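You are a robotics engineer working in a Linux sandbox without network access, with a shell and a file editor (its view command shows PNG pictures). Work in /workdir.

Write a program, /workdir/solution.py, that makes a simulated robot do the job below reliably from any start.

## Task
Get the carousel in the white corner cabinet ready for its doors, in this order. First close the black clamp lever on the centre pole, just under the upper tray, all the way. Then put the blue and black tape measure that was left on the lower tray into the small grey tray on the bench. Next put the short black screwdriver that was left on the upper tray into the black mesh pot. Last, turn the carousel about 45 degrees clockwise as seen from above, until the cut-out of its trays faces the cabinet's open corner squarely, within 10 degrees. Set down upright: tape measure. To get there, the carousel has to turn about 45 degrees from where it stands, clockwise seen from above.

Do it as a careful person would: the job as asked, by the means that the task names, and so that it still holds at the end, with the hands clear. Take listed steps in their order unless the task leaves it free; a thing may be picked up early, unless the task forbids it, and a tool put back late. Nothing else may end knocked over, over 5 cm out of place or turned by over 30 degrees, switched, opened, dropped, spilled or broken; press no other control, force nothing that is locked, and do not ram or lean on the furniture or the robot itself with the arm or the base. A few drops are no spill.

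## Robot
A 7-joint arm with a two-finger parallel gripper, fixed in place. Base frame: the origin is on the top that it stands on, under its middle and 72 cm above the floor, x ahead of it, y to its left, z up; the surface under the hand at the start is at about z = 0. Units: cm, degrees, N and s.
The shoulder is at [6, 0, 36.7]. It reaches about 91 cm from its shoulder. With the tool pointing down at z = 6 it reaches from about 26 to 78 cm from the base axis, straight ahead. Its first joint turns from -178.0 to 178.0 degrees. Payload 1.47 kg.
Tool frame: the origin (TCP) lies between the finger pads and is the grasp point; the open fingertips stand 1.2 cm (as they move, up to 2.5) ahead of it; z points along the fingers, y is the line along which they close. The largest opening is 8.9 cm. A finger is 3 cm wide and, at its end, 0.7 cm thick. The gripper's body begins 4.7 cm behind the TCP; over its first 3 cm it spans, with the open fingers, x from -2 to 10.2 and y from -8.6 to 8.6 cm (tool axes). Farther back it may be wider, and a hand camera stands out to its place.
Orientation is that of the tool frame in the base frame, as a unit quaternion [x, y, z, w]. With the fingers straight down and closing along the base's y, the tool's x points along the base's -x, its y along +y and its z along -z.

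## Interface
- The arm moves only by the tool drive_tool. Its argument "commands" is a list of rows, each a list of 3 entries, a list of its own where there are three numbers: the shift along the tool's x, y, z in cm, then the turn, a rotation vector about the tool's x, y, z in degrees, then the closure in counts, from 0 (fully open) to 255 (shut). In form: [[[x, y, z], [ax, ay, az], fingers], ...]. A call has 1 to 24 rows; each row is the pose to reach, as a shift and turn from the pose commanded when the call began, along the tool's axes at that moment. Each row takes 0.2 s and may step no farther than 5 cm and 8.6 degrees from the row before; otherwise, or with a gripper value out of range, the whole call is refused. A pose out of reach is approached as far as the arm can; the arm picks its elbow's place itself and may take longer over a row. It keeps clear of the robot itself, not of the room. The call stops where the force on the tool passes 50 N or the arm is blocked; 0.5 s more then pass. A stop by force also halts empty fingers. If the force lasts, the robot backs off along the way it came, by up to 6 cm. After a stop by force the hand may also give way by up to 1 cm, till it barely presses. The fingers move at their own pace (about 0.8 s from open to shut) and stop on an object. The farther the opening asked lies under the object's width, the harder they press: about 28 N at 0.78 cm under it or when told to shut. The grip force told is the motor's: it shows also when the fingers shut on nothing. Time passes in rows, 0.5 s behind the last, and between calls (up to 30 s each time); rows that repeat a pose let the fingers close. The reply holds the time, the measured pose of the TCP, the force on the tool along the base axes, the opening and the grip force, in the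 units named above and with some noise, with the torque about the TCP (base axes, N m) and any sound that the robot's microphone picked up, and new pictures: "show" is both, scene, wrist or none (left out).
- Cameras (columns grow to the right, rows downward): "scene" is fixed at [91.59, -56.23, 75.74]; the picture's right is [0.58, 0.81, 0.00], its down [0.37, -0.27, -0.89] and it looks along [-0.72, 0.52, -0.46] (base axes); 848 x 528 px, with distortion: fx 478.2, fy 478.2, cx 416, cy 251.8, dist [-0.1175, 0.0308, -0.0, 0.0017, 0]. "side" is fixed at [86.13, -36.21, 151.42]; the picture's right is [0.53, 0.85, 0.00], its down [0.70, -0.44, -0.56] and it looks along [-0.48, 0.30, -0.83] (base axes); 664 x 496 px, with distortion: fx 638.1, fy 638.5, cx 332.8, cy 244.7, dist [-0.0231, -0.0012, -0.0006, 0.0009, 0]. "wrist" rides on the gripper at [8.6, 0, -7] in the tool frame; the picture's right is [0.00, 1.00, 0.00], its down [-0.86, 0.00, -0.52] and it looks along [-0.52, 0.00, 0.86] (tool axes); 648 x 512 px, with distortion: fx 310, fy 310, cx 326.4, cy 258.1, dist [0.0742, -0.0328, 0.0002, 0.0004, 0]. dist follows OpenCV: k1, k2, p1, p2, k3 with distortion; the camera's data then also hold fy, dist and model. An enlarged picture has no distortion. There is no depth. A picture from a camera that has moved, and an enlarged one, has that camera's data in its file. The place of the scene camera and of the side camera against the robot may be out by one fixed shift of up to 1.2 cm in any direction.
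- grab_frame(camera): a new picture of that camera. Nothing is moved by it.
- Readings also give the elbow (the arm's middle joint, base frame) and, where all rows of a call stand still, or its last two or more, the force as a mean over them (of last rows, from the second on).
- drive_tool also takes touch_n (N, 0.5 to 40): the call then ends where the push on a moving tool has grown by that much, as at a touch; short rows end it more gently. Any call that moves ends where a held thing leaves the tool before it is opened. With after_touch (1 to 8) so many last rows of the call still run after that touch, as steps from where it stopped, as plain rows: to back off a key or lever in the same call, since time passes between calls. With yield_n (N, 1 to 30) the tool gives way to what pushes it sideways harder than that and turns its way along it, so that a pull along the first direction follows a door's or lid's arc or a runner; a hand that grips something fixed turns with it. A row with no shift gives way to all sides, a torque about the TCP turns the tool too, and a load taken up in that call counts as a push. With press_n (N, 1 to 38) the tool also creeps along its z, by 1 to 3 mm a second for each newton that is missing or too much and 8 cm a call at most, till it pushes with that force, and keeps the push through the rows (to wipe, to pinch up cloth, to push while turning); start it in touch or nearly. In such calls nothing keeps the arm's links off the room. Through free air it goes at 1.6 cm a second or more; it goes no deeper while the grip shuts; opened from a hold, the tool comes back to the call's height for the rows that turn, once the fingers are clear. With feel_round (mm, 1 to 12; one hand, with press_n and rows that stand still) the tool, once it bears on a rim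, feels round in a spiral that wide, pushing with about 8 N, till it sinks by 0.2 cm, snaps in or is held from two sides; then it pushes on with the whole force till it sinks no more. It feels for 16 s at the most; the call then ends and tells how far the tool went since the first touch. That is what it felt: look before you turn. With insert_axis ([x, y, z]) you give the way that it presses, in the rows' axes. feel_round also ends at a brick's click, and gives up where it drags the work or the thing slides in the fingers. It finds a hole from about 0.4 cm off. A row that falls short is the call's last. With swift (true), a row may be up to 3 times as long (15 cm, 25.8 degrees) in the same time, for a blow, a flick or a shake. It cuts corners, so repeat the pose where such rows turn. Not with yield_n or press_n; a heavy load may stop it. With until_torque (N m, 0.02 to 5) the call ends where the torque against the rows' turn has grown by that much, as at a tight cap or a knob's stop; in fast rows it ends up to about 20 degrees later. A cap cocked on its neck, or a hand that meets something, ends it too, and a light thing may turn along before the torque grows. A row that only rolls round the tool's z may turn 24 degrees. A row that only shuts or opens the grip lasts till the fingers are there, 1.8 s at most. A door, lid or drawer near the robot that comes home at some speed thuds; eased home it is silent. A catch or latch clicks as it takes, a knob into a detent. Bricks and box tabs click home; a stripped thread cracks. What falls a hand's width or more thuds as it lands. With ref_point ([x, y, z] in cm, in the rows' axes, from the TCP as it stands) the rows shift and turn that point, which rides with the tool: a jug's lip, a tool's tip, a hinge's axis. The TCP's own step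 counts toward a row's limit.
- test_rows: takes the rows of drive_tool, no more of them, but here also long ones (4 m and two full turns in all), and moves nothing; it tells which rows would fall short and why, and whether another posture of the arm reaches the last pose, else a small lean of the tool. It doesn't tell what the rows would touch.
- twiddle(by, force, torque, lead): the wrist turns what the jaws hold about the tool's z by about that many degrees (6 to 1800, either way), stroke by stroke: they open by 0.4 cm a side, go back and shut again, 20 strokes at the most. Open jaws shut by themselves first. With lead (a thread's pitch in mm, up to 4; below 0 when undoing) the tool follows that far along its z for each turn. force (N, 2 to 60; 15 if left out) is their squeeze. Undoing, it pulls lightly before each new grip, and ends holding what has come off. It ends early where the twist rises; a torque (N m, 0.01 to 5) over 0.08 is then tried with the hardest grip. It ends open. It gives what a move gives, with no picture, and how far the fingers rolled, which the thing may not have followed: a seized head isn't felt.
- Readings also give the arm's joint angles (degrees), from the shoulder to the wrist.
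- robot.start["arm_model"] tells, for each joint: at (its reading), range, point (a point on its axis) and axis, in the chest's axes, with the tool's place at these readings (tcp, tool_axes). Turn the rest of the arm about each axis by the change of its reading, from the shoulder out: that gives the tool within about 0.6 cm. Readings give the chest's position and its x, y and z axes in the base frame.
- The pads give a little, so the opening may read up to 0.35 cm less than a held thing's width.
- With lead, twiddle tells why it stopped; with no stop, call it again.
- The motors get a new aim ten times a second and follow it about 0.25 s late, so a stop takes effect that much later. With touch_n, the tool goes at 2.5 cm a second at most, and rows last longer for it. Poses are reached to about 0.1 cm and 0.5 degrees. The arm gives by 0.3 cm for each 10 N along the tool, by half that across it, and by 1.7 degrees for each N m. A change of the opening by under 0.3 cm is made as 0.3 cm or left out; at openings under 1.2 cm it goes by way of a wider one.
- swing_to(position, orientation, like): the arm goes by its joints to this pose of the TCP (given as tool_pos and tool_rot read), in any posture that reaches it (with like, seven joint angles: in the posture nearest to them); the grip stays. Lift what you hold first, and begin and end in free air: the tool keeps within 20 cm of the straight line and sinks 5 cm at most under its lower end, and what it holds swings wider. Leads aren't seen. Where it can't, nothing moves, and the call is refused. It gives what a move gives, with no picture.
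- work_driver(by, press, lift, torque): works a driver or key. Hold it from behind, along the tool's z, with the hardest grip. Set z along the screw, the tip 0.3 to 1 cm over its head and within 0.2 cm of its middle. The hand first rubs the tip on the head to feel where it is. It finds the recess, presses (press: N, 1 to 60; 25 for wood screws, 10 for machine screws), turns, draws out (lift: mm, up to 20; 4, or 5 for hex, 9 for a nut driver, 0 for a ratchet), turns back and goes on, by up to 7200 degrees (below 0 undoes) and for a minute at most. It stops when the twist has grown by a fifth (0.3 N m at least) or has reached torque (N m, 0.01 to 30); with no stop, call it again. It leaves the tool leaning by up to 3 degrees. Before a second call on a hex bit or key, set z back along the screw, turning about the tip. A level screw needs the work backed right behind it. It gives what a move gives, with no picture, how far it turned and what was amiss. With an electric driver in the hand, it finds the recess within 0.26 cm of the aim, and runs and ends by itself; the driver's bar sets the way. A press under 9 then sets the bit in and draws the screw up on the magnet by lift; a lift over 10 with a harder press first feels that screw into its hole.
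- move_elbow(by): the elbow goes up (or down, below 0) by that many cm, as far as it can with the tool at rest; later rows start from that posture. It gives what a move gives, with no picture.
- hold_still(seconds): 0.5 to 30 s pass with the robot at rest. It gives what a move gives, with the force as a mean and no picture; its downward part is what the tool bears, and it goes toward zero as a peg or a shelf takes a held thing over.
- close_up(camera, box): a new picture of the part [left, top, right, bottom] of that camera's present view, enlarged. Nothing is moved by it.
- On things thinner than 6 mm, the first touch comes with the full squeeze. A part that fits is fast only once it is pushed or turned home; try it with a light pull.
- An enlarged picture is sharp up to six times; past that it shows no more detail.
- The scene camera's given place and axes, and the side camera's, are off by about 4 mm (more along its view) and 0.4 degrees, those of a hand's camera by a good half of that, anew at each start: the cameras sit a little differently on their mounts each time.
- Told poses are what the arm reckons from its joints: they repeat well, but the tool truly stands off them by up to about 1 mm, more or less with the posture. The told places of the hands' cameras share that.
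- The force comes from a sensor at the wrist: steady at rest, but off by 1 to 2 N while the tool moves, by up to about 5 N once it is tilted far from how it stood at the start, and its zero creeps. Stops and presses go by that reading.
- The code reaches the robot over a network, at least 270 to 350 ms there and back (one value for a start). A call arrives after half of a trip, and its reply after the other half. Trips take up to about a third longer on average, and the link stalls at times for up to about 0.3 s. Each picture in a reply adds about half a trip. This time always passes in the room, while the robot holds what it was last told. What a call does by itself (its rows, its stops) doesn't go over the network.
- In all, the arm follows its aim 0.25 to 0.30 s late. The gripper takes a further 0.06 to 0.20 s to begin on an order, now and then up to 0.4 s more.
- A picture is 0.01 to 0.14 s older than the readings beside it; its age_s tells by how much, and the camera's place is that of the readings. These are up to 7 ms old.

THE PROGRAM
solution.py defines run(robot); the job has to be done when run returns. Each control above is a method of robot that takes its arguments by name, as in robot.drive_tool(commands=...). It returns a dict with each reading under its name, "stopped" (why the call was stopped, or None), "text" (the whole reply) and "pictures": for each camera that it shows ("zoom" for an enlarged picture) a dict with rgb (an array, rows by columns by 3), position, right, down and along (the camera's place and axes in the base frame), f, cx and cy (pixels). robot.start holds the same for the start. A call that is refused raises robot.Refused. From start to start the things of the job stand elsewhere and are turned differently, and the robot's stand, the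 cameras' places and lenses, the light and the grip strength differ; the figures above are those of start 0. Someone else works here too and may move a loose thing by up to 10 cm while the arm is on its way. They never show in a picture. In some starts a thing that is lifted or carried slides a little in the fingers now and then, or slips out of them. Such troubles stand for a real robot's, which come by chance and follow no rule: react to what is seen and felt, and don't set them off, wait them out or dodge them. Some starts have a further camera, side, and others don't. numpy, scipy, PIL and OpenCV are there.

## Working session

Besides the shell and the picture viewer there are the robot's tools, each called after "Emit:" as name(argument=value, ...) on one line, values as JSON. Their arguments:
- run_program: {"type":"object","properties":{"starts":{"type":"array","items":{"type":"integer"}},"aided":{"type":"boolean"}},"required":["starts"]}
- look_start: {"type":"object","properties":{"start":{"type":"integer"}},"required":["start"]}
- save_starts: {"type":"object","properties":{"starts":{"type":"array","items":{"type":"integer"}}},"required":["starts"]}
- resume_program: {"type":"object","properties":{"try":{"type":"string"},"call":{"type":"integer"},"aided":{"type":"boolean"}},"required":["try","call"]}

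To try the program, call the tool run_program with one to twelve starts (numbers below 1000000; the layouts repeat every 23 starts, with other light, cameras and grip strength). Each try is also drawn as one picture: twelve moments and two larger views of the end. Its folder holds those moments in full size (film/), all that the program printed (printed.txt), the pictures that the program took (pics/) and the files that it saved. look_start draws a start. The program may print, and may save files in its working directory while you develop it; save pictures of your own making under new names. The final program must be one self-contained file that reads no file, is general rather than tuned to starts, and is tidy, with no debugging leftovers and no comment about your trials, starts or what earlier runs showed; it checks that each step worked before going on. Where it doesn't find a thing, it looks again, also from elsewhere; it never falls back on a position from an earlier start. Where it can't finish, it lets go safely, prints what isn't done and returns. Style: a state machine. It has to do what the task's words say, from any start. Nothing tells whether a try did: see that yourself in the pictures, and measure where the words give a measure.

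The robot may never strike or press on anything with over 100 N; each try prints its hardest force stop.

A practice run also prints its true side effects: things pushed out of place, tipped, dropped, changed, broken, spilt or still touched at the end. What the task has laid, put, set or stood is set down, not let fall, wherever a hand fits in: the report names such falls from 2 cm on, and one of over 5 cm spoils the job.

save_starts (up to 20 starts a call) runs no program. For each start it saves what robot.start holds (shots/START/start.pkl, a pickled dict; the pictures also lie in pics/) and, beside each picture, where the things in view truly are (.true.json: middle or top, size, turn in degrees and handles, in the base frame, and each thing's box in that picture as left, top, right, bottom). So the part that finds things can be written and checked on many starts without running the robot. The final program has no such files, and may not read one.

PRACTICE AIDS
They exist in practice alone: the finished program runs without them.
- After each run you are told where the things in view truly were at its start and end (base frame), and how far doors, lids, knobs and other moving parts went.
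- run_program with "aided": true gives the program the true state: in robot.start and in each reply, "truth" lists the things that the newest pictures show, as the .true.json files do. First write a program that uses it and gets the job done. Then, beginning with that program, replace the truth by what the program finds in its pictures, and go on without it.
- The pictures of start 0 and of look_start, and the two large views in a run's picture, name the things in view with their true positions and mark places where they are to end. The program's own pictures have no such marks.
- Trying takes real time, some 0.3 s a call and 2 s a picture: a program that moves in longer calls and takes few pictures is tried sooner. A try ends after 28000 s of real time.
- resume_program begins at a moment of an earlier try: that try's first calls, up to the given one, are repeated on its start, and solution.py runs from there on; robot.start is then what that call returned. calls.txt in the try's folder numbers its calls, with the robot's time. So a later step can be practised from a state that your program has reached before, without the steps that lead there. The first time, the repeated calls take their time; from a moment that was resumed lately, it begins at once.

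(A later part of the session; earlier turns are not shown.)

```bash
cd /workdir; cat src/c_plan.py
```

```text
# ---------------------------------------------------------------- planning

class Room:
    """What the arm has to keep clear of. Things are named so that a step can leave some out."""

    def __init__(self):
        self.cabinet = None
        self.turn = 0.0
        self.lever_opening = LEVER_TRAVEL
        self.things = {}

    @property
    def carousel(self):
        return self.cabinet @ flat_frame(0, 0, self.turn)

    def over_bench(self, points):
        """How far points lie inside the bench's front edge."""
        return BENCH_EDGE - to_local(self.cabinet, points) @ heading(-45)

    def has_surface(self, level, points):
        """Whether there is something to rest on at this level, above or below the points."""
        if level in (LOWER_TRAY, UPPER_TRAY):
            return outside_rail(to_local(self.carousel, points)) < 0
        if level == STAND_TOP:
            return box_distance(points * [1, 1, 0], STAND_LOW, STAND_HIGH) <= 0
        along = to_local(self.cabinet, points * [1, 1, 0]) @ rot(Z, -45)
        if level == DOOR_TOP:
            return box_distance(along, *BENCH_CLUTTER[0]) <= 0
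        return box_distance(along, *BENCH) <= 0

    def level_under(self, point):
        """Height of the surface under a point; minus infinity off the bench."""
        return next((level for level in LEVELS if level < point[2] and self.has_surface(level, point)), -np.inf)

    def distance(self, points, without=()):
        c = to_local(self.cabinet, points)
        mirrored = np.stack([c[..., 0], np.abs(c[..., 1]), c[..., 2]], -1) @ rot(Z, -45)
        bench = c @ rot(Z, -45)
        parts = [
            c[..., 2],
            box_distance(points, STAND_LOW, STAND_HIGH),
            post_distance(points, *MAST, 3.0, 0, 92),
            post_distance(points, MAST[0] + 4, MAST[1] - 1, 8.0, 76, 92),
            box_distance(mirrored, (PANEL_BACK, PANEL_INNER, 0), (PANEL_FRONT, PANEL_OUTER, PANEL_TOP)),
            box_distance(mirrored, (PANEL_BACK, -3, 82), (PANEL_FRONT, PANEL_OUTER, PANEL_TOP)),
            box_distance(mirrored, (PANEL_BACK, -3, 0), (PANEL_FRONT, PANEL_OUTER, 2.5)),
            post_distance(c, 0, 0, 27, 77.5, PANEL_TOP),
            post_distance(c, 0, 0, 3.2, 70, PANEL_TOP)]
        parts += [box_distance(bench, low, high) for low, high in BENCH_CLUTTER]
        if "hub" not in without:
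            parts += [post_distance(c, 0, 0, POLE_RADIUS + 0.1, 0, PANEL_TOP),
                      post_distance(c, 0, 0, 3.6, 29, 39), post_distance(c, 0, 0, 6.0, 32, 39),
                      post_distance(c, 0, 0, 8.6, 34, 39)]
        t = to_local(self.carousel, points)
        out, z = outside_rail(t), t[..., 2]
        for level in (LOWER_TRAY, UPPER_TRAY):
            parts += [beyond(out - TRAY_LIP, np.maximum(level - TRAY_DEPTH - z, z - level)),
                      beyond(np.abs(out), np.maximum(level - z, z - level - RAIL_HEIGHT)) - 0.35]
        if "lever" not in without:
            spine = lever_points(LEVER_SPINE, self.lever_opening)
            parts += [rod_distance(t, a, b, 1.0) for a, b in zip(spine, spine[1:])]
        parts += [SOLIDS[name](to_local(pose, points)) for name, pose in self.things.items() if name not in without]
        return np.minimum.reduce(parts)


class Arm:
    """Kinematics, from the robot's own arm model. All methods take stacks of postures."""

    def __init__(self, start):
        model = start["arm_model"]
        points, axes = np.array(model["point"], float), unit(model["axis"])
        tcp, tool = np.array(model["tcp"], float), np.array(model["tool_axes"], float).T
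        for i in range(7):
            back = rot(axes[i], -model["at"][i])
            points[i + 1:] = (points[i + 1:] - points[i]) @ back.T + points[i]
            axes[i + 1:] = axes[i + 1:] @ back.T
            tcp, tool = back @ (tcp - points[i]) + points[i], back @ tool
        chest = np.array(start["chest position"], float)
        self.points, self.axes = points + chest, axes
        self.tool = frame(tcp + chest, Rotation.from_matrix(tool).as_matrix())
        self.low, self.high = np.array(model["range"], float).T + [[4], [-4]]

    def links(self, q):
        q = np.atleast_2d(q)
        joints = np.tile(np.eye(4), (7, len(q), 1, 1))
        for i in range(7):
            turn = rot(self.axes[i], q[:, i])
            joints[i, :, :3, :3], joints[i, :, :3, 3] = turn, self.points[i] - turn @ self.points[i]
            if i:
                joints[i] = joints[i - 1] @ joints[i]
        return joints

    def pose(self, q):
        return self.links(q)[6] @ self.tool

    def elbow_rise(self, links):
        """How far the elbow stands above the mean height of shoulder and wrist."""
        shoulder, elbow, wrist = (links[i, :, 2, :3] @ self.points[i] + links[i, :, 2, 3] for i in (0, 3, 6))
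        return elbow - (shoulder + wrist) / 2

    def jacobian(self, links):
        """For each joint, the tool's shift and (weighted) turn per radian."""
        tcp = (links[6] @ self.tool)[:, None, :3, 3]
        axes = np.einsum("knij,kj->nki", links[..., :3, :3], self.axes)
        at = np.einsum("knij,kj->nki", links[..., :3, :3], self.points) + links[..., :3, 3].transpose(1, 0, 2)
        return np.concatenate([np.cross(axes, tcp - at), 25 * axes], 2)

    def self_motion(self, q):
        """The way in which the joints can move while the tool stands still."""
        return np.linalg.svd(self.jacobian(self.links(q)))[0][:, :, 6]

    def reach(self, poses, seeds, rounds=40):
        """Postures near the seeds that reach the poses, and which of them do."""
        q = np.array(np.atleast_2d(seeds), float)
        poses = np.broadcast_to(poses, (len(q), 4, 4))
        left = np.arange(len(q))
        for _ in range(rounds):
            links = self.links(q[left])
            tool, goal, jacobian = links[6] @ self.tool, poses[left], self.jacobian(links)
            spin = Rotation.from_matrix(goal[:, :3, :3] @ tool[:, :3, :3].transpose(0, 2, 1)).as_rotvec()
            error = np.hstack([goal[:, :3, 3] - tool[:, :3, 3], 25 * spin])
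            size = np.linalg.norm(error, axis=1)
            normal = jacobian.transpose(0, 2, 1) @ jacobian + (0.5 + size)[:, None, None] * np.eye(6)
            step = np.degrees(jacobian @ np.linalg.solve(normal, error[..., None]))[..., 0]
            step *= np.minimum(1, 30 / (np.abs(step).max(1, keepdims=True) + 1e-9))
            q[left] = np.clip(q[left] + step, self.low, self.high)
            left = left[size > 0.03]
            if not len(left):
                break
        reached = np.ones(len(q), bool)
        reached[left] = False
        return q, reached


class Planner:
    """Finds postures and joint paths that keep the arm, the hand and its load in free air."""

    ARM_MARGIN, BODY_MARGIN, ELBOW_RISE = 1.5, 0.5, 3.5
    JOINT_WEIGHT = np.array([1.2, 1.2, 1.0, 1.0, 0.6, 0.6, 0.3])

    def __init__(self, arm, room):
        self.arm, self.room = arm, room
        self.random = np.random.default_rng(0)
        self.link = LINK_BALLS[:, 0].astype(int)
        z = LINK_BALLS[:, 3]
        self.folding = np.nonzero((self.link[:, None] <= 1) & (z[None] > 78) & (z[None] - z[:, None] > 33))

    def hand_balls(self, opening, load):
        body = BODY_BALLS + [0, 0, 0, self.BODY_MARGIN]
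        return np.vstack([body, finger_balls(opening)] + ([] if load is None else [load]))

    def hand_gaps(self, poses, opening, load=None, without=()):
        balls, poses = self.hand_balls(opening, load), np.asarray(poses)
        points = balls[:, :3] @ poses[..., :3, :3].swapaxes(-1, -2) + poses[..., None, :3, 3]
        return self.room.distance(points, without) - balls[:, 3]

    def arm_gaps(self, links, opening, load=None):
        """Room left round the links, and between the robot's own parts."""
        own = links[self.link]
        points = (np.einsum("knij,kj->kni", own[..., :3, :3], LINK_BALLS[:, 1:4]) + own[..., :3, 3]).swapaxes(0, 1)
        radius, moving, inner = LINK_BALLS[:, 4], self.link > 0, self.link <= 3
        gaps = [self.room.distance(points[:, moving]) - radius[moving] - self.ARM_MARGIN]
        i, j = self.folding
        gaps.append(np.linalg.norm(points[:, i] - points[:, j], axis=-1) - radius[i] - radius[j] - 1.0)
        tool = links[6] @ self.arm.tool
        balls = self.hand_balls(opening, load)
        balls = balls[(balls[:, 3] > 0.7) & (balls[:, 2] > -12)]
        local = (points[:, inner] - tool[:, None, :3, 3]) @ tool[:, :3, :3]
        square = (local ** 2).sum(-1)[..., None] + (balls[:, :3] ** 2).sum(-1) - 2 * local @ balls[:, :3].T
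        gaps.append((np.sqrt(np.maximum(square, 0)) - balls[:, 3]).min(-1) - radius[inner] - 1.5)
        return np.hstack(gaps)

    def elbow_gap(self, links):
        """A swing only ends with the elbow up."""
        return 2 * (self.arm.elbow_rise(links) - self.ELBOW_RISE)

    def gaps(self, q, opening, load=None):
        """All the gaps of a posture on the move: above whatever lies about, and a load over the bench."""
        links = self.arm.links(q)
        tool, balls = links[6] @ self.arm.tool, self.hand_balls(opening, load)
        lowest = (tool[:, 2, :3] @ balls[:, :3].T + tool[:, 2, 3:] - balls[:, 3]).min(1, keepdims=True)
        gaps = [self.arm_gaps(links, opening, load), self.hand_gaps(tool, opening, load), lowest - CLUTTER_TOP,
                self.elbow_gap(links)[:, None]]
        if load is not None:
            gaps.append(self.room.over_bench(tool[:, None, :3, 3]) - 2)
        return np.hstack(gaps)

    def hand_clearance(self, poses, opening, load=None, without=()):
        return self.hand_gaps(poses, opening, load, without).min(-1)

    def arm_clearance(self, q, opening, load=None):
        return self.arm_gaps(self.arm.links(q), opening, load).min(1)

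    def effort(self, a, b):
        return np.linalg.norm((a - b) * self.JOINT_WEIGHT, axis=-1)

    def follow(self, q, courses, opening, load=None):
        """Drive postures along their courses as the arm would: first and last postures, and the least clearance."""
        passed, least = [], np.full(len(q), np.inf)
        for poses in np.swapaxes(courses, 0, 1):
            after, reached = self.arm.reach(poses, q, 10)
            limits = np.minimum(after - self.arm.low, self.arm.high - after).min(1) / 2 - 0.5
            least = np.minimum.reduce([least, self.arm_clearance(after, opening, load), limits])
            least[~reached | (np.abs(after - q).max(1) > 30)] = -99
            passed.append(q := after)
        return passed[0], passed[-1], np.minimum(least, self.elbow_gap(self.arm.links(passed[0])))

    def ease(self, q, courses, opening, load):
        """Like follow, but where room is short the elbow is first moved to a better place."""
        first, last, room = self.follow(q, courses, opening, load)
        for step in (24, 24, 12, 6, 3):
            tight = np.nonzero((room < 2) & (room > -step / 2))[0]
            tight = tight[np.argsort(-room[tight])[:100]]
            if len(tight):
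                move = step * self.arm.self_motion(first[tight])
                for seeds in (first[tight] + move, first[tight] - move):
                    tried = self.follow(seeds, courses[tight], opening, load)
                    better = tried[2] > room[tight]
                    for best, new in zip((first, last, room), tried):
                        best[tight[better]] = new[better]
        return first, last, room

    def ranked(self, courses, merits, near, opening, load=None):
        """Ways to drive the courses (rows of tool poses), best first: course index, first and last posture."""
        courses, merits, ways = np.asarray(courses), np.asarray(merits), []
        order = np.argsort(-merits)
        for batch in np.split(order, range(32, len(order), 32))[:12] if len(order) else []:
            index = np.repeat(batch, max(24, 500 // len(batch)))
            q, good = self.postures(courses[index, 0], near)
            if good.any():
                first, last, room = self.ease(q[good], courses[index[good]], opening, load)
                worth = merits[index[good]] + 1.5 * np.minimum(room, 2) - self.effort(first, near) / 50
                ways += [way[1:] for way in zip(room, worth, index[good], first, last) if way[0] > 0]
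            if len({way[1] for way in ways}) >= 8:
                break
        distinct = []
        for _, i, first, last in sorted(ways, key=lambda way: -way[0]):
            if len(distinct) < 12 and all(i != j or self.effort(first, q) > 40 for j, q, _ in distinct):
                distinct.append((i, first, last))
        return distinct

    def postures(self, poses, near):
        """A posture for each pose, from a random start or from one near a given posture, and which of them are sound."""
        wrist = poses[:, :3, 3] - 24 * poses[:, :3, 2] - self.arm.points[0]
        seeds = self.random.uniform([-80, -30, -110, 30, -170, -80, -170], [70, 100, 120, 160, 170, 150, 170],
                                    (len(poses), 7))
        seeds[:, 0] += bearing(wrist.T)
        seeds[::6] = near + self.random.normal(0, 1, seeds[::6].shape) * self.random.uniform(0, 25, (len(seeds[::6]), 1))
        q, good = self.arm.reach(poses, np.clip(seeds, self.arm.low, self.arm.high))
        return q, good & (np.abs(q[:, 0]) < 150) & (np.abs(q[:, 2]) < 150) & (q[:, 1] > -60) & (q[:, 3] > 22)


class PathSearch:
    """Looks for joint waypoints from a posture to any of some goals: first a free way, then a roomy one."""

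    LEAST, COMFORT, SPACING = 0.5, 3.0, 3.5

    def __init__(self, planner, start, goals, opening, load):
        self.effort, self.random, self.arm = planner.effort, planner.random, planner.arm
        self.weight = planner.JOINT_WEIGHT
        self.gaps = lambda q: planner.gaps(q, opening, load)
        self.ends = np.array([start, *goals], float)
        self.spare = self.gaps(self.ends).min(1) - 0.1

    def slack(self, q, margin):
        """Clearance beyond a margin that tapers towards tight ends."""
        needed = np.minimum(margin, (self.spare + 0.04 * self.effort(q[:, None], self.ends)).min(1))
        return self.gaps(q).min(1) - needed

    def line(self, a, b):
        return np.linspace(a, b, int(self.effort(a, b) / 1.2) + 3)[1:]

    def is_free(self, a, b, margin):
        line = self.line(a, b)
        return self.slack(line[::4], margin).min() >= 0 and self.slack(line, margin).min() >= 0

    def find(self, rounds):
        for goal in self.ends[1:5]:
            if self.is_free(self.ends[0], goal, self.COMFORT - 0.5):
                return [self.ends[0], goal]
        way = self.connect(rounds)
        if way is None:
            return None
        way = self.straighten(way, np.full(len(way), self.LEAST))
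        band = self.relax(way)
        if band is None:
            return way
        return self.straighten(band, np.minimum(0.8 * self.gaps(band).min(1), self.COMFORT - 0.6))

    def crawl(self, q, target, steps):
        """Go towards a target, sliding along what is in the way. Returns the postures passed."""
        passed = []
        for _ in range(steps):
            line = self.line(q, target)[:40]
            free = np.append(self.slack(line, self.LEAST) >= 0, False).argmin()
            if free > 2 or free == len(line):
                q = line[free - 1]
            else:
                towards = unit((target - q) * self.weight)
                moves = 3.0 * unit(towards + self.random.normal(0, 0.8, (30, 7))) / self.weight
                tries = np.clip(q + moves, self.arm.low, self.arm.high)
                slack = self.slack(np.vstack([tries, (q + tries) / 2]), self.LEAST).reshape(2, -1).min(0)
                gain = self.effort(q, target) - self.effort(tries, target)
                gain = np.where(slack >= 0, gain + 2 * np.minimum(slack, 0.8), -9)
                if gain.max() < 0.8:
                    break
                q = tries[gain.argmax()]
            passed.append(q)
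            if self.effort(q, target) < 1e-6:
                break
        return passed

    def connect(self, rounds):
        """Grow random trees from the start and from the goals until they meet."""
        nodes = [[self.ends[0]], list(self.ends[1:])]
        parents = [[None] * len(roots) for roots in nodes]

        def grow(side, target, steps):
            i = int(np.argmin(self.effort(np.array(nodes[side]), target)))
            for q in self.crawl(nodes[side][i], target, steps):
                nodes[side].append(q)
                parents[side].append(i)
                i = len(nodes[side]) - 1
            return i

        def branch(side, i):
            while i is not None:
                yield nodes[side][i]
                i = parents[side][i]

        for k in range(rounds):
            side, tips = k % 2, [0, 0]
            middle = self.ends[0] + self.random.uniform() * (self.random.choice(self.ends[1:]) - self.ends[0])
            target = middle + self.random.normal(0, self.random.uniform(0, 20 + k), 7)
            tips[side] = grow(side, np.clip(target, self.arm.low, self.arm.high), 10)
            tips[1 - side] = grow(1 - side, nodes[side][tips[side]], 25)
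            if self.effort(nodes[0][tips[0]], nodes[1][tips[1]]) < 1e-6:
                return list(branch(0, tips[0]))[::-1] + list(branch(1, tips[1]))[1:]
        return None

    def straighten(self, way, margins):
        """Leave out the waypoints that are not needed to keep the margins."""
        short, i = [way[0]], 0
        while i < len(way) - 1:
            for j in range(len(way) - 1, i, -1):
                line = self.line(way[i], way[j])
                needed = np.interp(np.linspace(i, j, len(line) + 1)[1:], np.arange(len(way)), margins)
                if j == i + 1 or all(self.slack(line[::n], needed[::n]).min() >= 0 for n in (6, 1)):
                    break
            short.append(way[j])
            i = j
        return short

    def relax(self, way):
        """Treat the way as an elastic band that obstacles push away; returns its roomiest free state."""
        probes = np.vstack([np.zeros(7), 0.3 * np.diag(1 / self.weight)])
        band, best, least_cost = np.array(way), None, np.inf
        for _ in range(45):
            along = np.append(0, np.cumsum(self.effort(band[1:], band[:-1])))
            even = np.linspace(0, along[-1], int(along[-1] / self.SPACING) + 3)
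            band = np.column_stack([np.interp(even, along, joint) for joint in band.T])
            room = self.gaps(band).min(1)
            cost = len(band) + (np.maximum(self.COMFORT - room, 0) ** 2).sum()
            if cost < least_cost and self.slack((band[1:] + band[:-1]) / 2, self.LEAST - 0.2).min() >= 0:
                best, least_cost = band.copy(), cost
            tension = np.clip(0.2 * room[1:-1, None] - 0.1, 0.02, 0.5)
            band[1:-1] += tension * (band[2:] + band[:-2] - 2 * band[1:-1])
            tight = 1 + np.nonzero(room[1:-1] < self.COMFORT)[0]
            if len(tight):
                gaps = self.gaps((band[tight, None] + probes).reshape(-1, 7)).reshape(len(tight), 8, -1)
                soft = -0.3 * np.log(np.exp(-gaps / 0.3).sum(-1))
                slope = (soft[:, 1:] - soft[:, :1]) / 0.3
                tangent = unit((band[tight + 1] - band[tight - 1]) * self.weight)
                slope -= tangent * (slope * tangent).sum(1, keepdims=True)
                push = np.clip(0.15 * (self.COMFORT - room[tight, None]), 0, 0.3)
                step = slope * push / ((slope ** 2).sum(1, keepdims=True) + 0.05) / self.weight
                band[tight] = np.clip(band[tight] + step, self.arm.low, self.arm.high)
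        return best
```

```bash
cd /workdir; cat src/d_vision.py
```

```text
# ---------------------------------------------------------------- pictures

def sample(image, pixels):
    """Interpolated values of an image at pixels of any shape."""
    flat = np.asarray(pixels, np.float32).reshape(-1, 2)
    rows = np.pad(flat, ((0, 1024 - len(flat) % 1024), (0, 0))).reshape(-1, 1024, 2)
    values = cv2.remap(image, rows, None, cv2.INTER_LINEAR, borderMode=cv2.BORDER_REPLICATE)
    return values.reshape(-1, *image.shape[2:])[:len(flat)].reshape(pixels.shape[:-1] + image.shape[2:])


def blur(image, sigma):
    return cv2.GaussianBlur(image, (0, 0), sigma)


def grid(*ranges):
    return np.stack(np.meshgrid(*ranges, indexing="ij"), -1).reshape(-1, len(ranges))


def span(reach, step):
    return np.arange(-reach, reach + step / 2, step)


class View:
    """A picture with its camera. The mount is the error in the camera's told place."""

    def __init__(self, picture, mount=np.eye(4)):
        self.light = np.log(np.asarray(picture["rgb"], np.float32) + 12)
        self.gray = self.light.mean(2)
        self.told = frame(picture["position"], np.column_stack([picture[k] for k in ("right", "down", "along")]))
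        self.pose, self.f = self.told @ mount, picture["f"]
        self.scale = np.array([self.f, picture.get("fy", self.f)])
        self.centre = np.array([picture["cx"], picture["cy"]])
        self.dist = np.array(picture.get("dist", np.zeros(5)), float)
        self.clear = np.zeros(self.gray.shape, np.float32)
        self.clear[2:-2, 2:-2] = 1

    @property
    def eye(self):
        return self.pose[:3, 3]

    def depth(self, points):
        return (points - self.eye) @ self.pose[:3, 2]

    def project(self, points):
        """Pixels of points; those behind the camera land far outside the picture."""
        p = to_local(self.pose, points)
        depth = np.maximum(p[..., 2], 1e-3)
        x, y = p[..., 0] / depth, p[..., 1] / depth
        k1, k2, p1, p2, k3 = self.dist
        r2 = np.minimum(x * x + y * y, 2.2)
        gain = 1 + r2 * (k1 + r2 * (k2 + r2 * k3))
        xy = np.clip(x * y, -2, 2)
        bent = np.stack([x * gain + 2 * p1 * xy + p2 * (r2 + 2 * np.minimum(x * x, 2)),
                         y * gain + 2 * p2 * xy + p1 * (r2 + 2 * np.minimum(y * y, 2))], -1)
        return np.clip(bent * self.scale + self.centre, -9000, 9000)

    def hide(self, balls):
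        """Mark what balls (x, y, z, radius) cover as unseen."""
        for *point, radius in balls:
            ahead = unit(point - self.eye)
            if self.depth(point) > radius and ahead @ self.pose[:3, 2] > 0.4:
                rim = to_base(tool_frame(point, ahead, self.pose[:3, 1]), arc(radius, 0, 340, 18))
                cv2.fillConvexPoly(self.clear, self.project(rim).astype(np.int32), 0)

    def sees(self, pixels):
        return sample(self.clear, pixels) > 0.5

    def shows(self, points):
        return self.sees(self.project(points))

    def rays(self, pixels):
        """Directions through pixels, in the camera's axes."""
        matrix = np.array([[self.scale[0], 0, self.centre[0]], [0, self.scale[1], self.centre[1]], [0, 0, 1]])
        flat = cv2.undistortPoints(np.asarray(pixels, float).reshape(-1, 1, 2), matrix, self.dist)[:, 0]
        return unit(np.column_stack([flat, np.ones(len(flat))]))


# ---------------------------------------------------------------- finding the cabinet

class EdgeMap:
    """How well a picture shows an edge of each direction within some pixels of each place."""

    BINS = 16

    def __init__(self, view, spread):
        self.view = view
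        dy, dx = np.gradient(blur(view.light, 1.0), axis=(0, 1))
        power = (dx * dx + dy * dy).sum(2)
        strength = power / (power + 0.002) * view.clear
        doubled = np.arctan2(2 * (dx * dy).sum(2), (dx * dx - dy * dy).sum(2))
        maps = []
        for k in range(self.BINS):
            response = blur(strength * np.exp(12 * (-np.cos(doubled - 2 * np.pi * k / self.BINS) - 1)), 1.0)
            maps.append(blur(cv2.dilate(response, np.ones((2 * spread + 1,) * 2)), 0.5 + spread / 2))
        self.maps = np.array(maps) - np.mean(maps, 0)

    def support(self, points, tangents):
        pixels = self.view.project(points)
        along = self.view.project(points + 0.2 * tangents) - pixels
        k = np.round(np.arctan2(along[..., 1], along[..., 0]) / np.pi * self.BINS).astype(int) % self.BINS
        x, y = (np.clip(pixels[..., i] + 0.5, 0, self.maps.shape[2 - i] - 1).astype(int) for i in (0, 1))
        return self.maps[k, y, x] * self.view.clear[y, x]


def cabinet_edges(step):
    """Points and tangents on the straight edges of the cabinet, its doors and the bench, in the cabinet frame."""
    lines = [((PANEL_FRONT, side, 3), (PANEL_FRONT, side, 80)) for side in (PANEL_INNER, PANEL_OUTER)]
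    lines += [((b, a, z), (b, a, top)) for (a, b, z), (_, _, top) in lines]
    lines += [((PANEL_BACK, PANEL_OUTER, 3), (PANEL_BACK, PANEL_OUTER, 80)), ((0, 0, 12), (0, 0, 70)),
              ((PANEL_BACK, PANEL_OUTER, 0), (PANEL_FRONT, PANEL_OUTER, 0)), ((BENCH_EDGE, 30, 0), (BENCH_EDGE, 120, 0))]
    for left, right in DOOR_SIDES:
        corners = np.array([(left, DOOR_ENDS[1]), (left, DOOR_ENDS[0]), (right, DOOR_ENDS[0]), (right, DOOR_ENDS[1])])
        lines += [((*a, DOOR_TOP), (*b, DOOR_TOP)) for a, b in zip(corners, corners[1:])]
    edges = [(p, unit(b - a)) for a, b in np.array(lines, float)
             for p in np.linspace(a, b, int(np.linalg.norm(b - a) / step) + 2)[1:-1]]
    return np.array(edges).swapaxes(0, 1) @ rot(Z, 45)


def edge_support(maps, places, step):
    """How well the cabinet's edges show for each of its places (x, y, yaw)."""
    points, tangents = cabinet_edges(step)
    scores = []
    for some in np.array_split(places, len(places) // 2000 + 1):
        back = rot(Z, -some[:, 2])
        placed = points @ back + some[:, None] * [1, 1, 0], tangents @ back
        scores.append(sum(m.support(*placed).mean(1) for m in maps))
    return np.concatenate(scores)


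def guess_cabinet(views):
    """The cabinet's rough frame: anywhere within reach, with its open corner towards the robot."""
    far, side, yaw = grid(np.arange(45, 90, 3.0), span(39, 3.0), np.arange(0, 360, 3.0)).T
    places = np.column_stack([(-far[:, None] * heading(yaw) - side[:, None] * heading(yaw + 90))[:, :2], yaw])
    nearby = grid(*[span(1, 1)] * 3)
    for spread, keep, step in ((7, 150, 10), (4, 30, 5), (2, 8, 3), (1, 1, 2)):
        maps = [EdgeMap(view, spread) for view in views]
        for _ in range(3 if spread < 7 else 1):
            if spread < 7:
                places = np.unique((places[:, None] + nearby * spread / 3).reshape(-1, 3).round(2), axis=0)
            places = places[np.argsort(-edge_support(maps, places, step))[:keep]]
    return flat_frame(*places[0])


def rib_shift(view, carousel, level):
    """The shift of the carousel, up to 4 cm, that lays its ribs on the dark lines in the picture."""
    cell, reach = 0.2, 4.0
    axis = span(RAIL_RADIUS + reach, cell)
    x, y = np.meshgrid(axis, axis)
    pixels = view.project(to_base(carousel, np.stack([x, y, np.full_like(x, level)], -1)))
    lines = cv2.morphologyEx(blur(sample(view.gray, pixels), 0.8), cv2.MORPH_BLACKHAT, np.ones((7, 7)))
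    lines = np.minimum(lines, 0.2) * view.sees(pixels)
    rim = int(reach / cell)
    x, y = x[rim:-rim, rim:-rim], y[rim:-rim, rim:-rim]
    off_rib = np.abs(np.hypot(x, y)[..., None] - RIB_RADII).min(-1)
    pattern = ((off_rib < 0.4) - 0.8 / 2.7 * (off_rib >= 0.4) * (off_rib < 1.75)) * (np.abs(bearing((x, y))) > RIB_END)
    match = cv2.matchTemplate(lines, pattern.astype(np.float32), cv2.TM_CCORR)
    row, column = np.unravel_index(match.argmax(), match.shape)
    return carousel[:3, :3] @ [column * cell - reach, row * cell - reach, 0]


def rib_marks(view, centre, bearings):
    """Look across each rib at each bearing: where its middle is, whether it shows, and whether it could."""
    across = span(1.4, 0.05)
    pixels = view.project(centre + (RIB_RADII[:, None, None] + across)[..., None] * heading(bearings)[:, None])
    profiles = np.lib.stride_tricks.sliding_window_view(sample(view.gray, pixels), 29, axis=-1)
    depth = profiles @ np.concatenate([np.ones(7) / 14, -np.ones(15) / 15, np.ones(7) / 14])
    slope = profiles[..., :7].mean(-1) - profiles[..., -7:].mean(-1)
    best = depth.argmax(-1)[..., None].clip(1, depth.shape[-1] - 2)
    before, peak, after = (np.take_along_axis(depth, best + i, -1)[..., 0] for i in (-1, 0, 1))
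    middle = across[14 + best[..., 0]] + 0.05 * np.clip((before - after) / (2 * (before - 2 * peak + after) - 1e-9), -1, 1)
    could = view.sees(pixels).all(-1) & (np.linalg.norm(pixels[..., -1, :] - pixels[..., 0, :], axis=-1) > 8)
    could &= (np.abs(np.take_along_axis(slope, best, -1)[..., 0]) < 0.1) & (peak < 0.5)
    points = centre + (RIB_RADII[:, None] + middle)[..., None] * heading(bearings)
    return points, could & (peak > 0.07) & (peak >= np.maximum(before, after)), could


def rib_turn(view, cabinet, level, expected):
    """The carousel's turn from where its ribs end, or None if no end is in sight."""
    bearings = np.arange(-130, 130, 0.5)
    centre = to_base(cabinet, level * Z)
    points, shows, could = rib_marks(view, centre, bearings + bearing(cabinet[:3, 0]))
    shows &= np.abs(np.linalg.norm(points - centre, axis=-1) - RIB_RADII[:, None]) < 0.25
    votes = (shows - 0.5 * could)[2:].sum(0)
    turns = expected + span(60, 0.25)
    fit = (np.abs(bearings - turns[:, None]) > RIB_END) @ votes
    best = fit.argmax()
    rivals = np.abs(turns - turns[best]) > 4
    return turns[best] if fit[best] - fit[rivals].max() > 6 else None


class RibFit:
    """Fits the pole's place and the wrist camera's mount to all the rib marks seen so far."""

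    DOUBT = np.array([0.2, 0.2, 0.5, 0.25, 0.25, 0.25, 20, 20])

    def __init__(self):
        self.sightings, self.error = [], np.zeros(6)

    @property
    def mount(self):
        return self.mount_of(self.error)

    @staticmethod
    def mount_of(error):
        return frame(error[:3], Rotation.from_rotvec(error[3:6], degrees=True).as_matrix())

    def add(self, view, carousel, level):
        """Take in a picture of a tray. Returns the pole's place, or None if too few ribs agree."""
        pole, sighting, error = carousel[:3, 3], None, self.error
        for _ in range(2):
            view.pose = view.told @ self.mount_of(error)
            bearings = bearing(carousel[:3, 0]) + np.arange(RIB_END + 5, 355 - RIB_END, 2.0)
            points, shows, _ = rib_marks(view, pole + level * Z, bearings)
            if shows.sum() < 80:
                break
            pixels = view.project(points[shows])
            outward = unit(points[shows] - pole - level * Z)
            weight = np.minimum(np.linalg.norm(view.project(points[shows] + 0.1 * outward) - pixels, axis=1) * 10, 12)
            sighting = view.told, view.rays(pixels), RIB_RADII[np.nonzero(shows)[0]], level, weight
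            x = least_squares(self.misses, [*error, 0, 0], args=(pole, [*self.sightings, sighting]), loss="cauchy").x
            agree = np.abs(self.misses(x, pole, [sighting])[:-8]) < 1.5
            error, pole = x[:6], pole + [*x[6:], 0]
        if sighting is None or agree.sum() < max(80, 0.6 * len(agree)) or np.abs(error / self.DOUBT[:6]).max() > 5:
            view.pose = view.told @ self.mount
            return None
        self.sightings, self.error = [*self.sightings[-7:], sighting], error
        view.pose = view.told @ self.mount
        return pole

    def misses(self, x, pole, sightings):
        parts = []
        for told, rays, radii, level, weight in sightings:
            camera = told @ self.mount_of(x)
            ways = rays @ camera[:3, :3].T
            hits = camera[:3, 3] + ways * (level - camera[2, 3]) / ways[:, 2:]
            parts.append(2 * weight * (np.linalg.norm(hits[:, :2] - pole[:2] - x[6:], axis=1) - radii))
        return np.concatenate([*parts, 2 * x / self.DOUBT])


def lever_opening(view, carousel):
    """How far the lever stands open, from where its dark blade lies in the picture; None if it is not seen."""
    pieces = list(zip(LEVER_SPINE[1:], LEVER_SPINE[2:]))
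    blade = np.vstack([np.linspace(a, b, 9)[1:-1] for a, b in pieces])
    normals = np.repeat([unit((b - a)[::-1] * [1, -1]) for a, b in pieces], 7, axis=0)
    across = blade + np.array([-1.3, -0.25, 0, 0.25, 1.3])[:, None, None] * normals
    openings = np.arange(-8.0, LEVER_TRAVEL + 12)
    pixels = view.project(to_base(carousel, [lever_points(across, opening) for opening in openings]))
    shade = sample(blur(view.gray, 1.5), pixels)
    fit = (np.tanh((shade[:, [0, -1]].min(1) - shade[:, 1:-1].max(1)) / 0.2) * view.sees(pixels).all(1)).mean(1)
    return openings[fit > 0.8 * fit.max()].mean() if fit.max() > 0.25 else None


# ---------------------------------------------------------------- finding things

def lathe(profile, axis=Z, count=16):
    """Points of a turned body, from (place along the axis, radius) pairs."""
    spokes = rot(axis, np.arange(count) * 360 / count) @ np.roll(axis, 1)
    return np.vstack([at * axis + radius * spokes for at, radius in profile])


def rounded_box(half, radius, z):
    return np.vstack([arc(radius, a, a + 90, 3, z) + np.sign(heading(a + 45)) * [*(half - radius), 0]
                      for a in range(0, 360, 90)])


# A part of a thing is convex and darker than its surroundings in some mix of the colours (lighter, if its weight is
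# negative). A part with a face counts only from that side. A rest is the thing's pose round the middle of its blot,
# with that middle's height. The blot is the radius of a ring that clears the thing.
Part = namedtuple("Part", "points weight colours face", defaults=(None,))
Looks = namedtuple("Looks", "parts rests blot size yaws tries")
DARK, BLUE, WARM, GREY = (0.8, 0.6, 0.6), (1.5, 2.0, -3.5), (2.4, 1.6, 0.0), (10.0, 0.0, -7.5)


def tape_parts():
    side = [(-3.5, -3.35), (3.5, -3.35), (3.47, 0), (2.55, 2.5), (1.35, 3.25), (0, 3.4), (-1.3, 3.15), (-2.6, 2.5),
            (-3.3, 1.25), (-3.62, -0.1)]
    case = [(x * shrink, y, z * shrink) for x, z in side for y, shrink in ((-1.55, 0.94), (-1.35, 1), (1.35, 1), (1.55, 0.94))]
    discs = [lathe([(1.56 * side, 2.8), (1.8 * side, 2.45)], Y) + [-0.16, 0, 0.08] for side in (-1, 1)]
    button = to_base(frame([2.12, 0, 2.64], rot(Y, 35)), lathe([(0, 0.93), (0.4, 0.78)], Z, 8))
    return [Part(np.vstack([case, *discs]), 1.0, (3.0, 0.6, -0.9)), Part(discs[0], 0.5, BLUE, -Y),
            Part(discs[1], 0.5, BLUE, Y), Part(button, 0.25, BLUE, unit(X + 1.4 * Z))]


def leaning_drivers():
    """The ways that the screwdriver can stand in the pot, on its tip, in the pot's frame."""
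    poses = [flat_frame(0, 0, yaw) @ frame([x, y, POT_FLOOR], rot(Y, 90 + lean)) @ frame(-DRIVER_TIP * X)
             for yaw, lean, x, y in grid(np.arange(0, 360, 15), np.arange(5, 61, 5), span(3.5, 0.7), span(1, 1))]
    poses = np.array(poses)
    handle = np.linalg.norm((poses @ [-3.5, 0, 0, 1])[:, :2], axis=1)
    return poses[(handle > 1.4) & (handle < 2.6)]


HANDLE = Part(lathe([(-4.55, 1.08), (-4.07, 1.7), (-3, 1.82), (0.28, 1.3), (0.43, 1.05)], X, 12), 0.7, DARK)
LOOKS = {
    "handle": Looks([HANDLE], [], 3.6, 6.5, [], 0),
    "tape": Looks(tape_parts(), [(np.eye(4), TAPE_HALF_HEIGHT)] + [(frame(0 * Z, rot(X, a)), 1.8) for a in (90, -90)],
                  5.5, 6.0, np.arange(0, 360, 15), 100),
    "driver": Looks([HANDLE, Part(lathe([(3.3, 0.3), (4.3, 0.3), (DRIVER_TIP, 0.12)], X, 8), 0.3, DARK, X)],
                    [(shifted(DRIVER_REST, [2.4, 0, -1.6]), 1.6)], 3.6, 6.5, np.arange(0, 360, 10), 100),
    "pot": Looks([Part(lathe([(POT_HEIGHT - 0.2, 4.17)], Z, 32), 0.35, WARM),
                  Part(lathe([(POT_HEIGHT - 0.2, 3.75)], Z, 32), -0.3, WARM),
                  Part(lathe([(0.1, 4.05), (0.6, 4.05)], Z, 24), 0.35, WARM)], [(frame(-3 * Z), 3.0)], 7.5, 8.5, np.zeros(1), 4000),
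    "bin": Looks([Part(np.vstack([rounded_box(BIN_HALF + 0.12, 0.9, BIN_HEIGHT - 0.1),
                                  rounded_box(BIN_HALF - 0.3, 0.7, 0.1)]), 1.0, GREY)],
                 [(frame(-2 * Z), 2.0)], 10.5, 11.0, np.arange(0, 180, 15), 600)}


class Finder:
    """Lays the outline of a thing on a picture."""

    DIRECTIONS = heading(np.arange(0, 360, 12.0))[:, :2].T
    SHARES = (np.arange(48) + 0.5) / 48

    def __init__(self, name, view):
        self.looks, self.view, self.images = LOOKS[name], view, {}

    def image(self, colours, gap):
        key = colours, max(round(2 * np.log2(gap)), 0)
        if key not in self.images:
            self.images[key] = blur(self.view.light @ np.float32(colours), 0.6 * 2 ** (key[1] / 2))
        return self.images[key]

    def outline(self, points, poses):
        """Evenly spaced pixels on the convex outline of the points at each pose, and the outward normals there."""
        pixels = self.view.project(points @ poses[:, :3, :3].swapaxes(1, 2) + poses[:, None, :3, 3])
        corners = np.take_along_axis(pixels, (pixels @ self.DIRECTIONS).argmax(1)[..., None], 1)
        sides = np.roll(corners, -1, 1) - corners
        lengths = np.linalg.norm(sides, axis=-1) + 1e-6
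        ends = np.cumsum(lengths, 1)
        along = self.SHARES * ends[:, -1:]
        row, k = np.arange(len(poses))[:, None], (along[..., None] > ends[:, None]).sum(-1)
        tangents = sides[row, k] / lengths[row, k, None]
        spots = corners[row, k] + tangents * (along - ends[row, k] + lengths[row, k])[..., None]
        return spots, tangents[..., ::-1] * [1, -1]

    def shares_in_sight(self, poses):
        return np.mean([self.view.sees(self.outline(part.points, poses)[0]) for part in self.looks.parts], (0, 2))

    def scores(self, poses, reach):
        """For each pose, from -1 to 1: the contrast across the outline, taken this far to both sides."""
        view, total, weights = self.view, 0, 0
        gap = np.clip(reach * view.f / max(np.median(view.depth(poses[:, :3, 3])), 5), 1, 20)
        to_eye = np.einsum("ni,nij->nj", unit(view.eye - poses[:, :3, 3]), poses[:, :3, :3])
        for points, weight, colours, face in self.looks.parts:
            if face is not None:
                weight = weight * np.clip(3 * (to_eye @ face + (0.93 if face is X else -0.1)), 0, 1)
            image, (spots, normals) = self.image(colours, gap), self.outline(points, poses)
            contrast = np.tanh(sample(image, spots + gap * normals) - sample(image, spots - gap * normals))
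            seen = view.sees(spots)
            total += weight * (contrast * seen).sum(1) / np.maximum(seen.sum(1), 0.7 * len(self.SHARES))
            weights += np.abs(weight)
        return total / weights

    def score(self, pose, reach=0.2):
        return self.scores(pose[None], reach)[0]

    def refine(self, pose, reaches=(0.3, 0.15)):
        """Slide and turn a pose on its level until the outline fits best."""
        moves = grid(span(1, 1), span(1, 1), span(int(len(self.looks.yaws) > 1), 1))
        for reach in reaches:
            for step in (reach, reach / 2.5):
                for _ in range(12):
                    poses = np.tile(pose, (len(moves), 1, 1))
                    poses[:, :2, 3] += step * moves[:, :2]
                    poses[:, :3, :3] = rot(Z, 80 / self.looks.size * step * moves[:, 2]) @ pose[:3, :3]
                    best = (self.scores(poses, reach) - 1e-5 * np.abs(moves).sum(1)).argmax()
                    pose = poses[best]
                    if not moves[best].any():
                        break
        return pose

    def blots(self, room, level, height, near, within, count):
        """Points this high over a surface at which the picture has a dark blot of the thing's size."""
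        view = self.view
        points = grid(span(within, 0.9), span(within, 0.9), [0]) + [*near[:2], level + height]
        points = points[view.shows(points) & room.has_surface(level, points) & (view.depth(points) > 5)]
        for above in (other for other in LEVELS if level + height < other < view.eye[2]):
            share = (above - level - height) / (view.eye[2] - level - height)
            points = points[~room.has_surface(above, points + share * (view.eye - points))]
        if len(points) <= count:
            return points
        ring = self.looks.blot * (view.f / view.depth(points))[:, None, None] * self.DIRECTIONS.T[::2]
        image = self.image(self.looks.parts[0].colours, 0.1 * np.median(ring[:, 0, 0]))
        outer, inner = (sample(image, view.project(points)[:, None] + share * ring) for share in (1.0, 0.2))
        return points[np.argsort(-np.tanh(1.5 * (outer - inner) - 0.5).mean(1))[:count]]

    def search(self, room, levels, near, within):
        """The best poses of the thing at rest, each in a place or a stance of its own, best first."""
        fits, yaws = [], self.looks.yaws
        for level, (rest, height) in itertools.product(levels, self.looks.rests):
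            points = self.blots(room, level, height, near, within, self.looks.tries)
            poses = np.tile(np.eye(4), (len(points), len(yaws), 1, 1))
            poses[..., :3, :3], poses[..., :3, 3] = rot(Z, yaws), points[:, None]
            poses = (poses @ rest).reshape(-1, 4, 4)
            scores = self.scores(poses, 0.5) if len(poses) else np.zeros(0)
            for _ in range(4):
                if scores.max(initial=0) > 0.15:
                    best = poses[scores.argmax()]
                    fits.append(self.refine(best, (0.5, 0.25)))
                    other = np.linalg.norm(poses[:, :3] - best[:3], axis=1) @ [2, 0, 0, 1] > 2.5
                    poses, scores = poses[other], scores[other]
        return sorted(fits, key=self.score, reverse=True)
```

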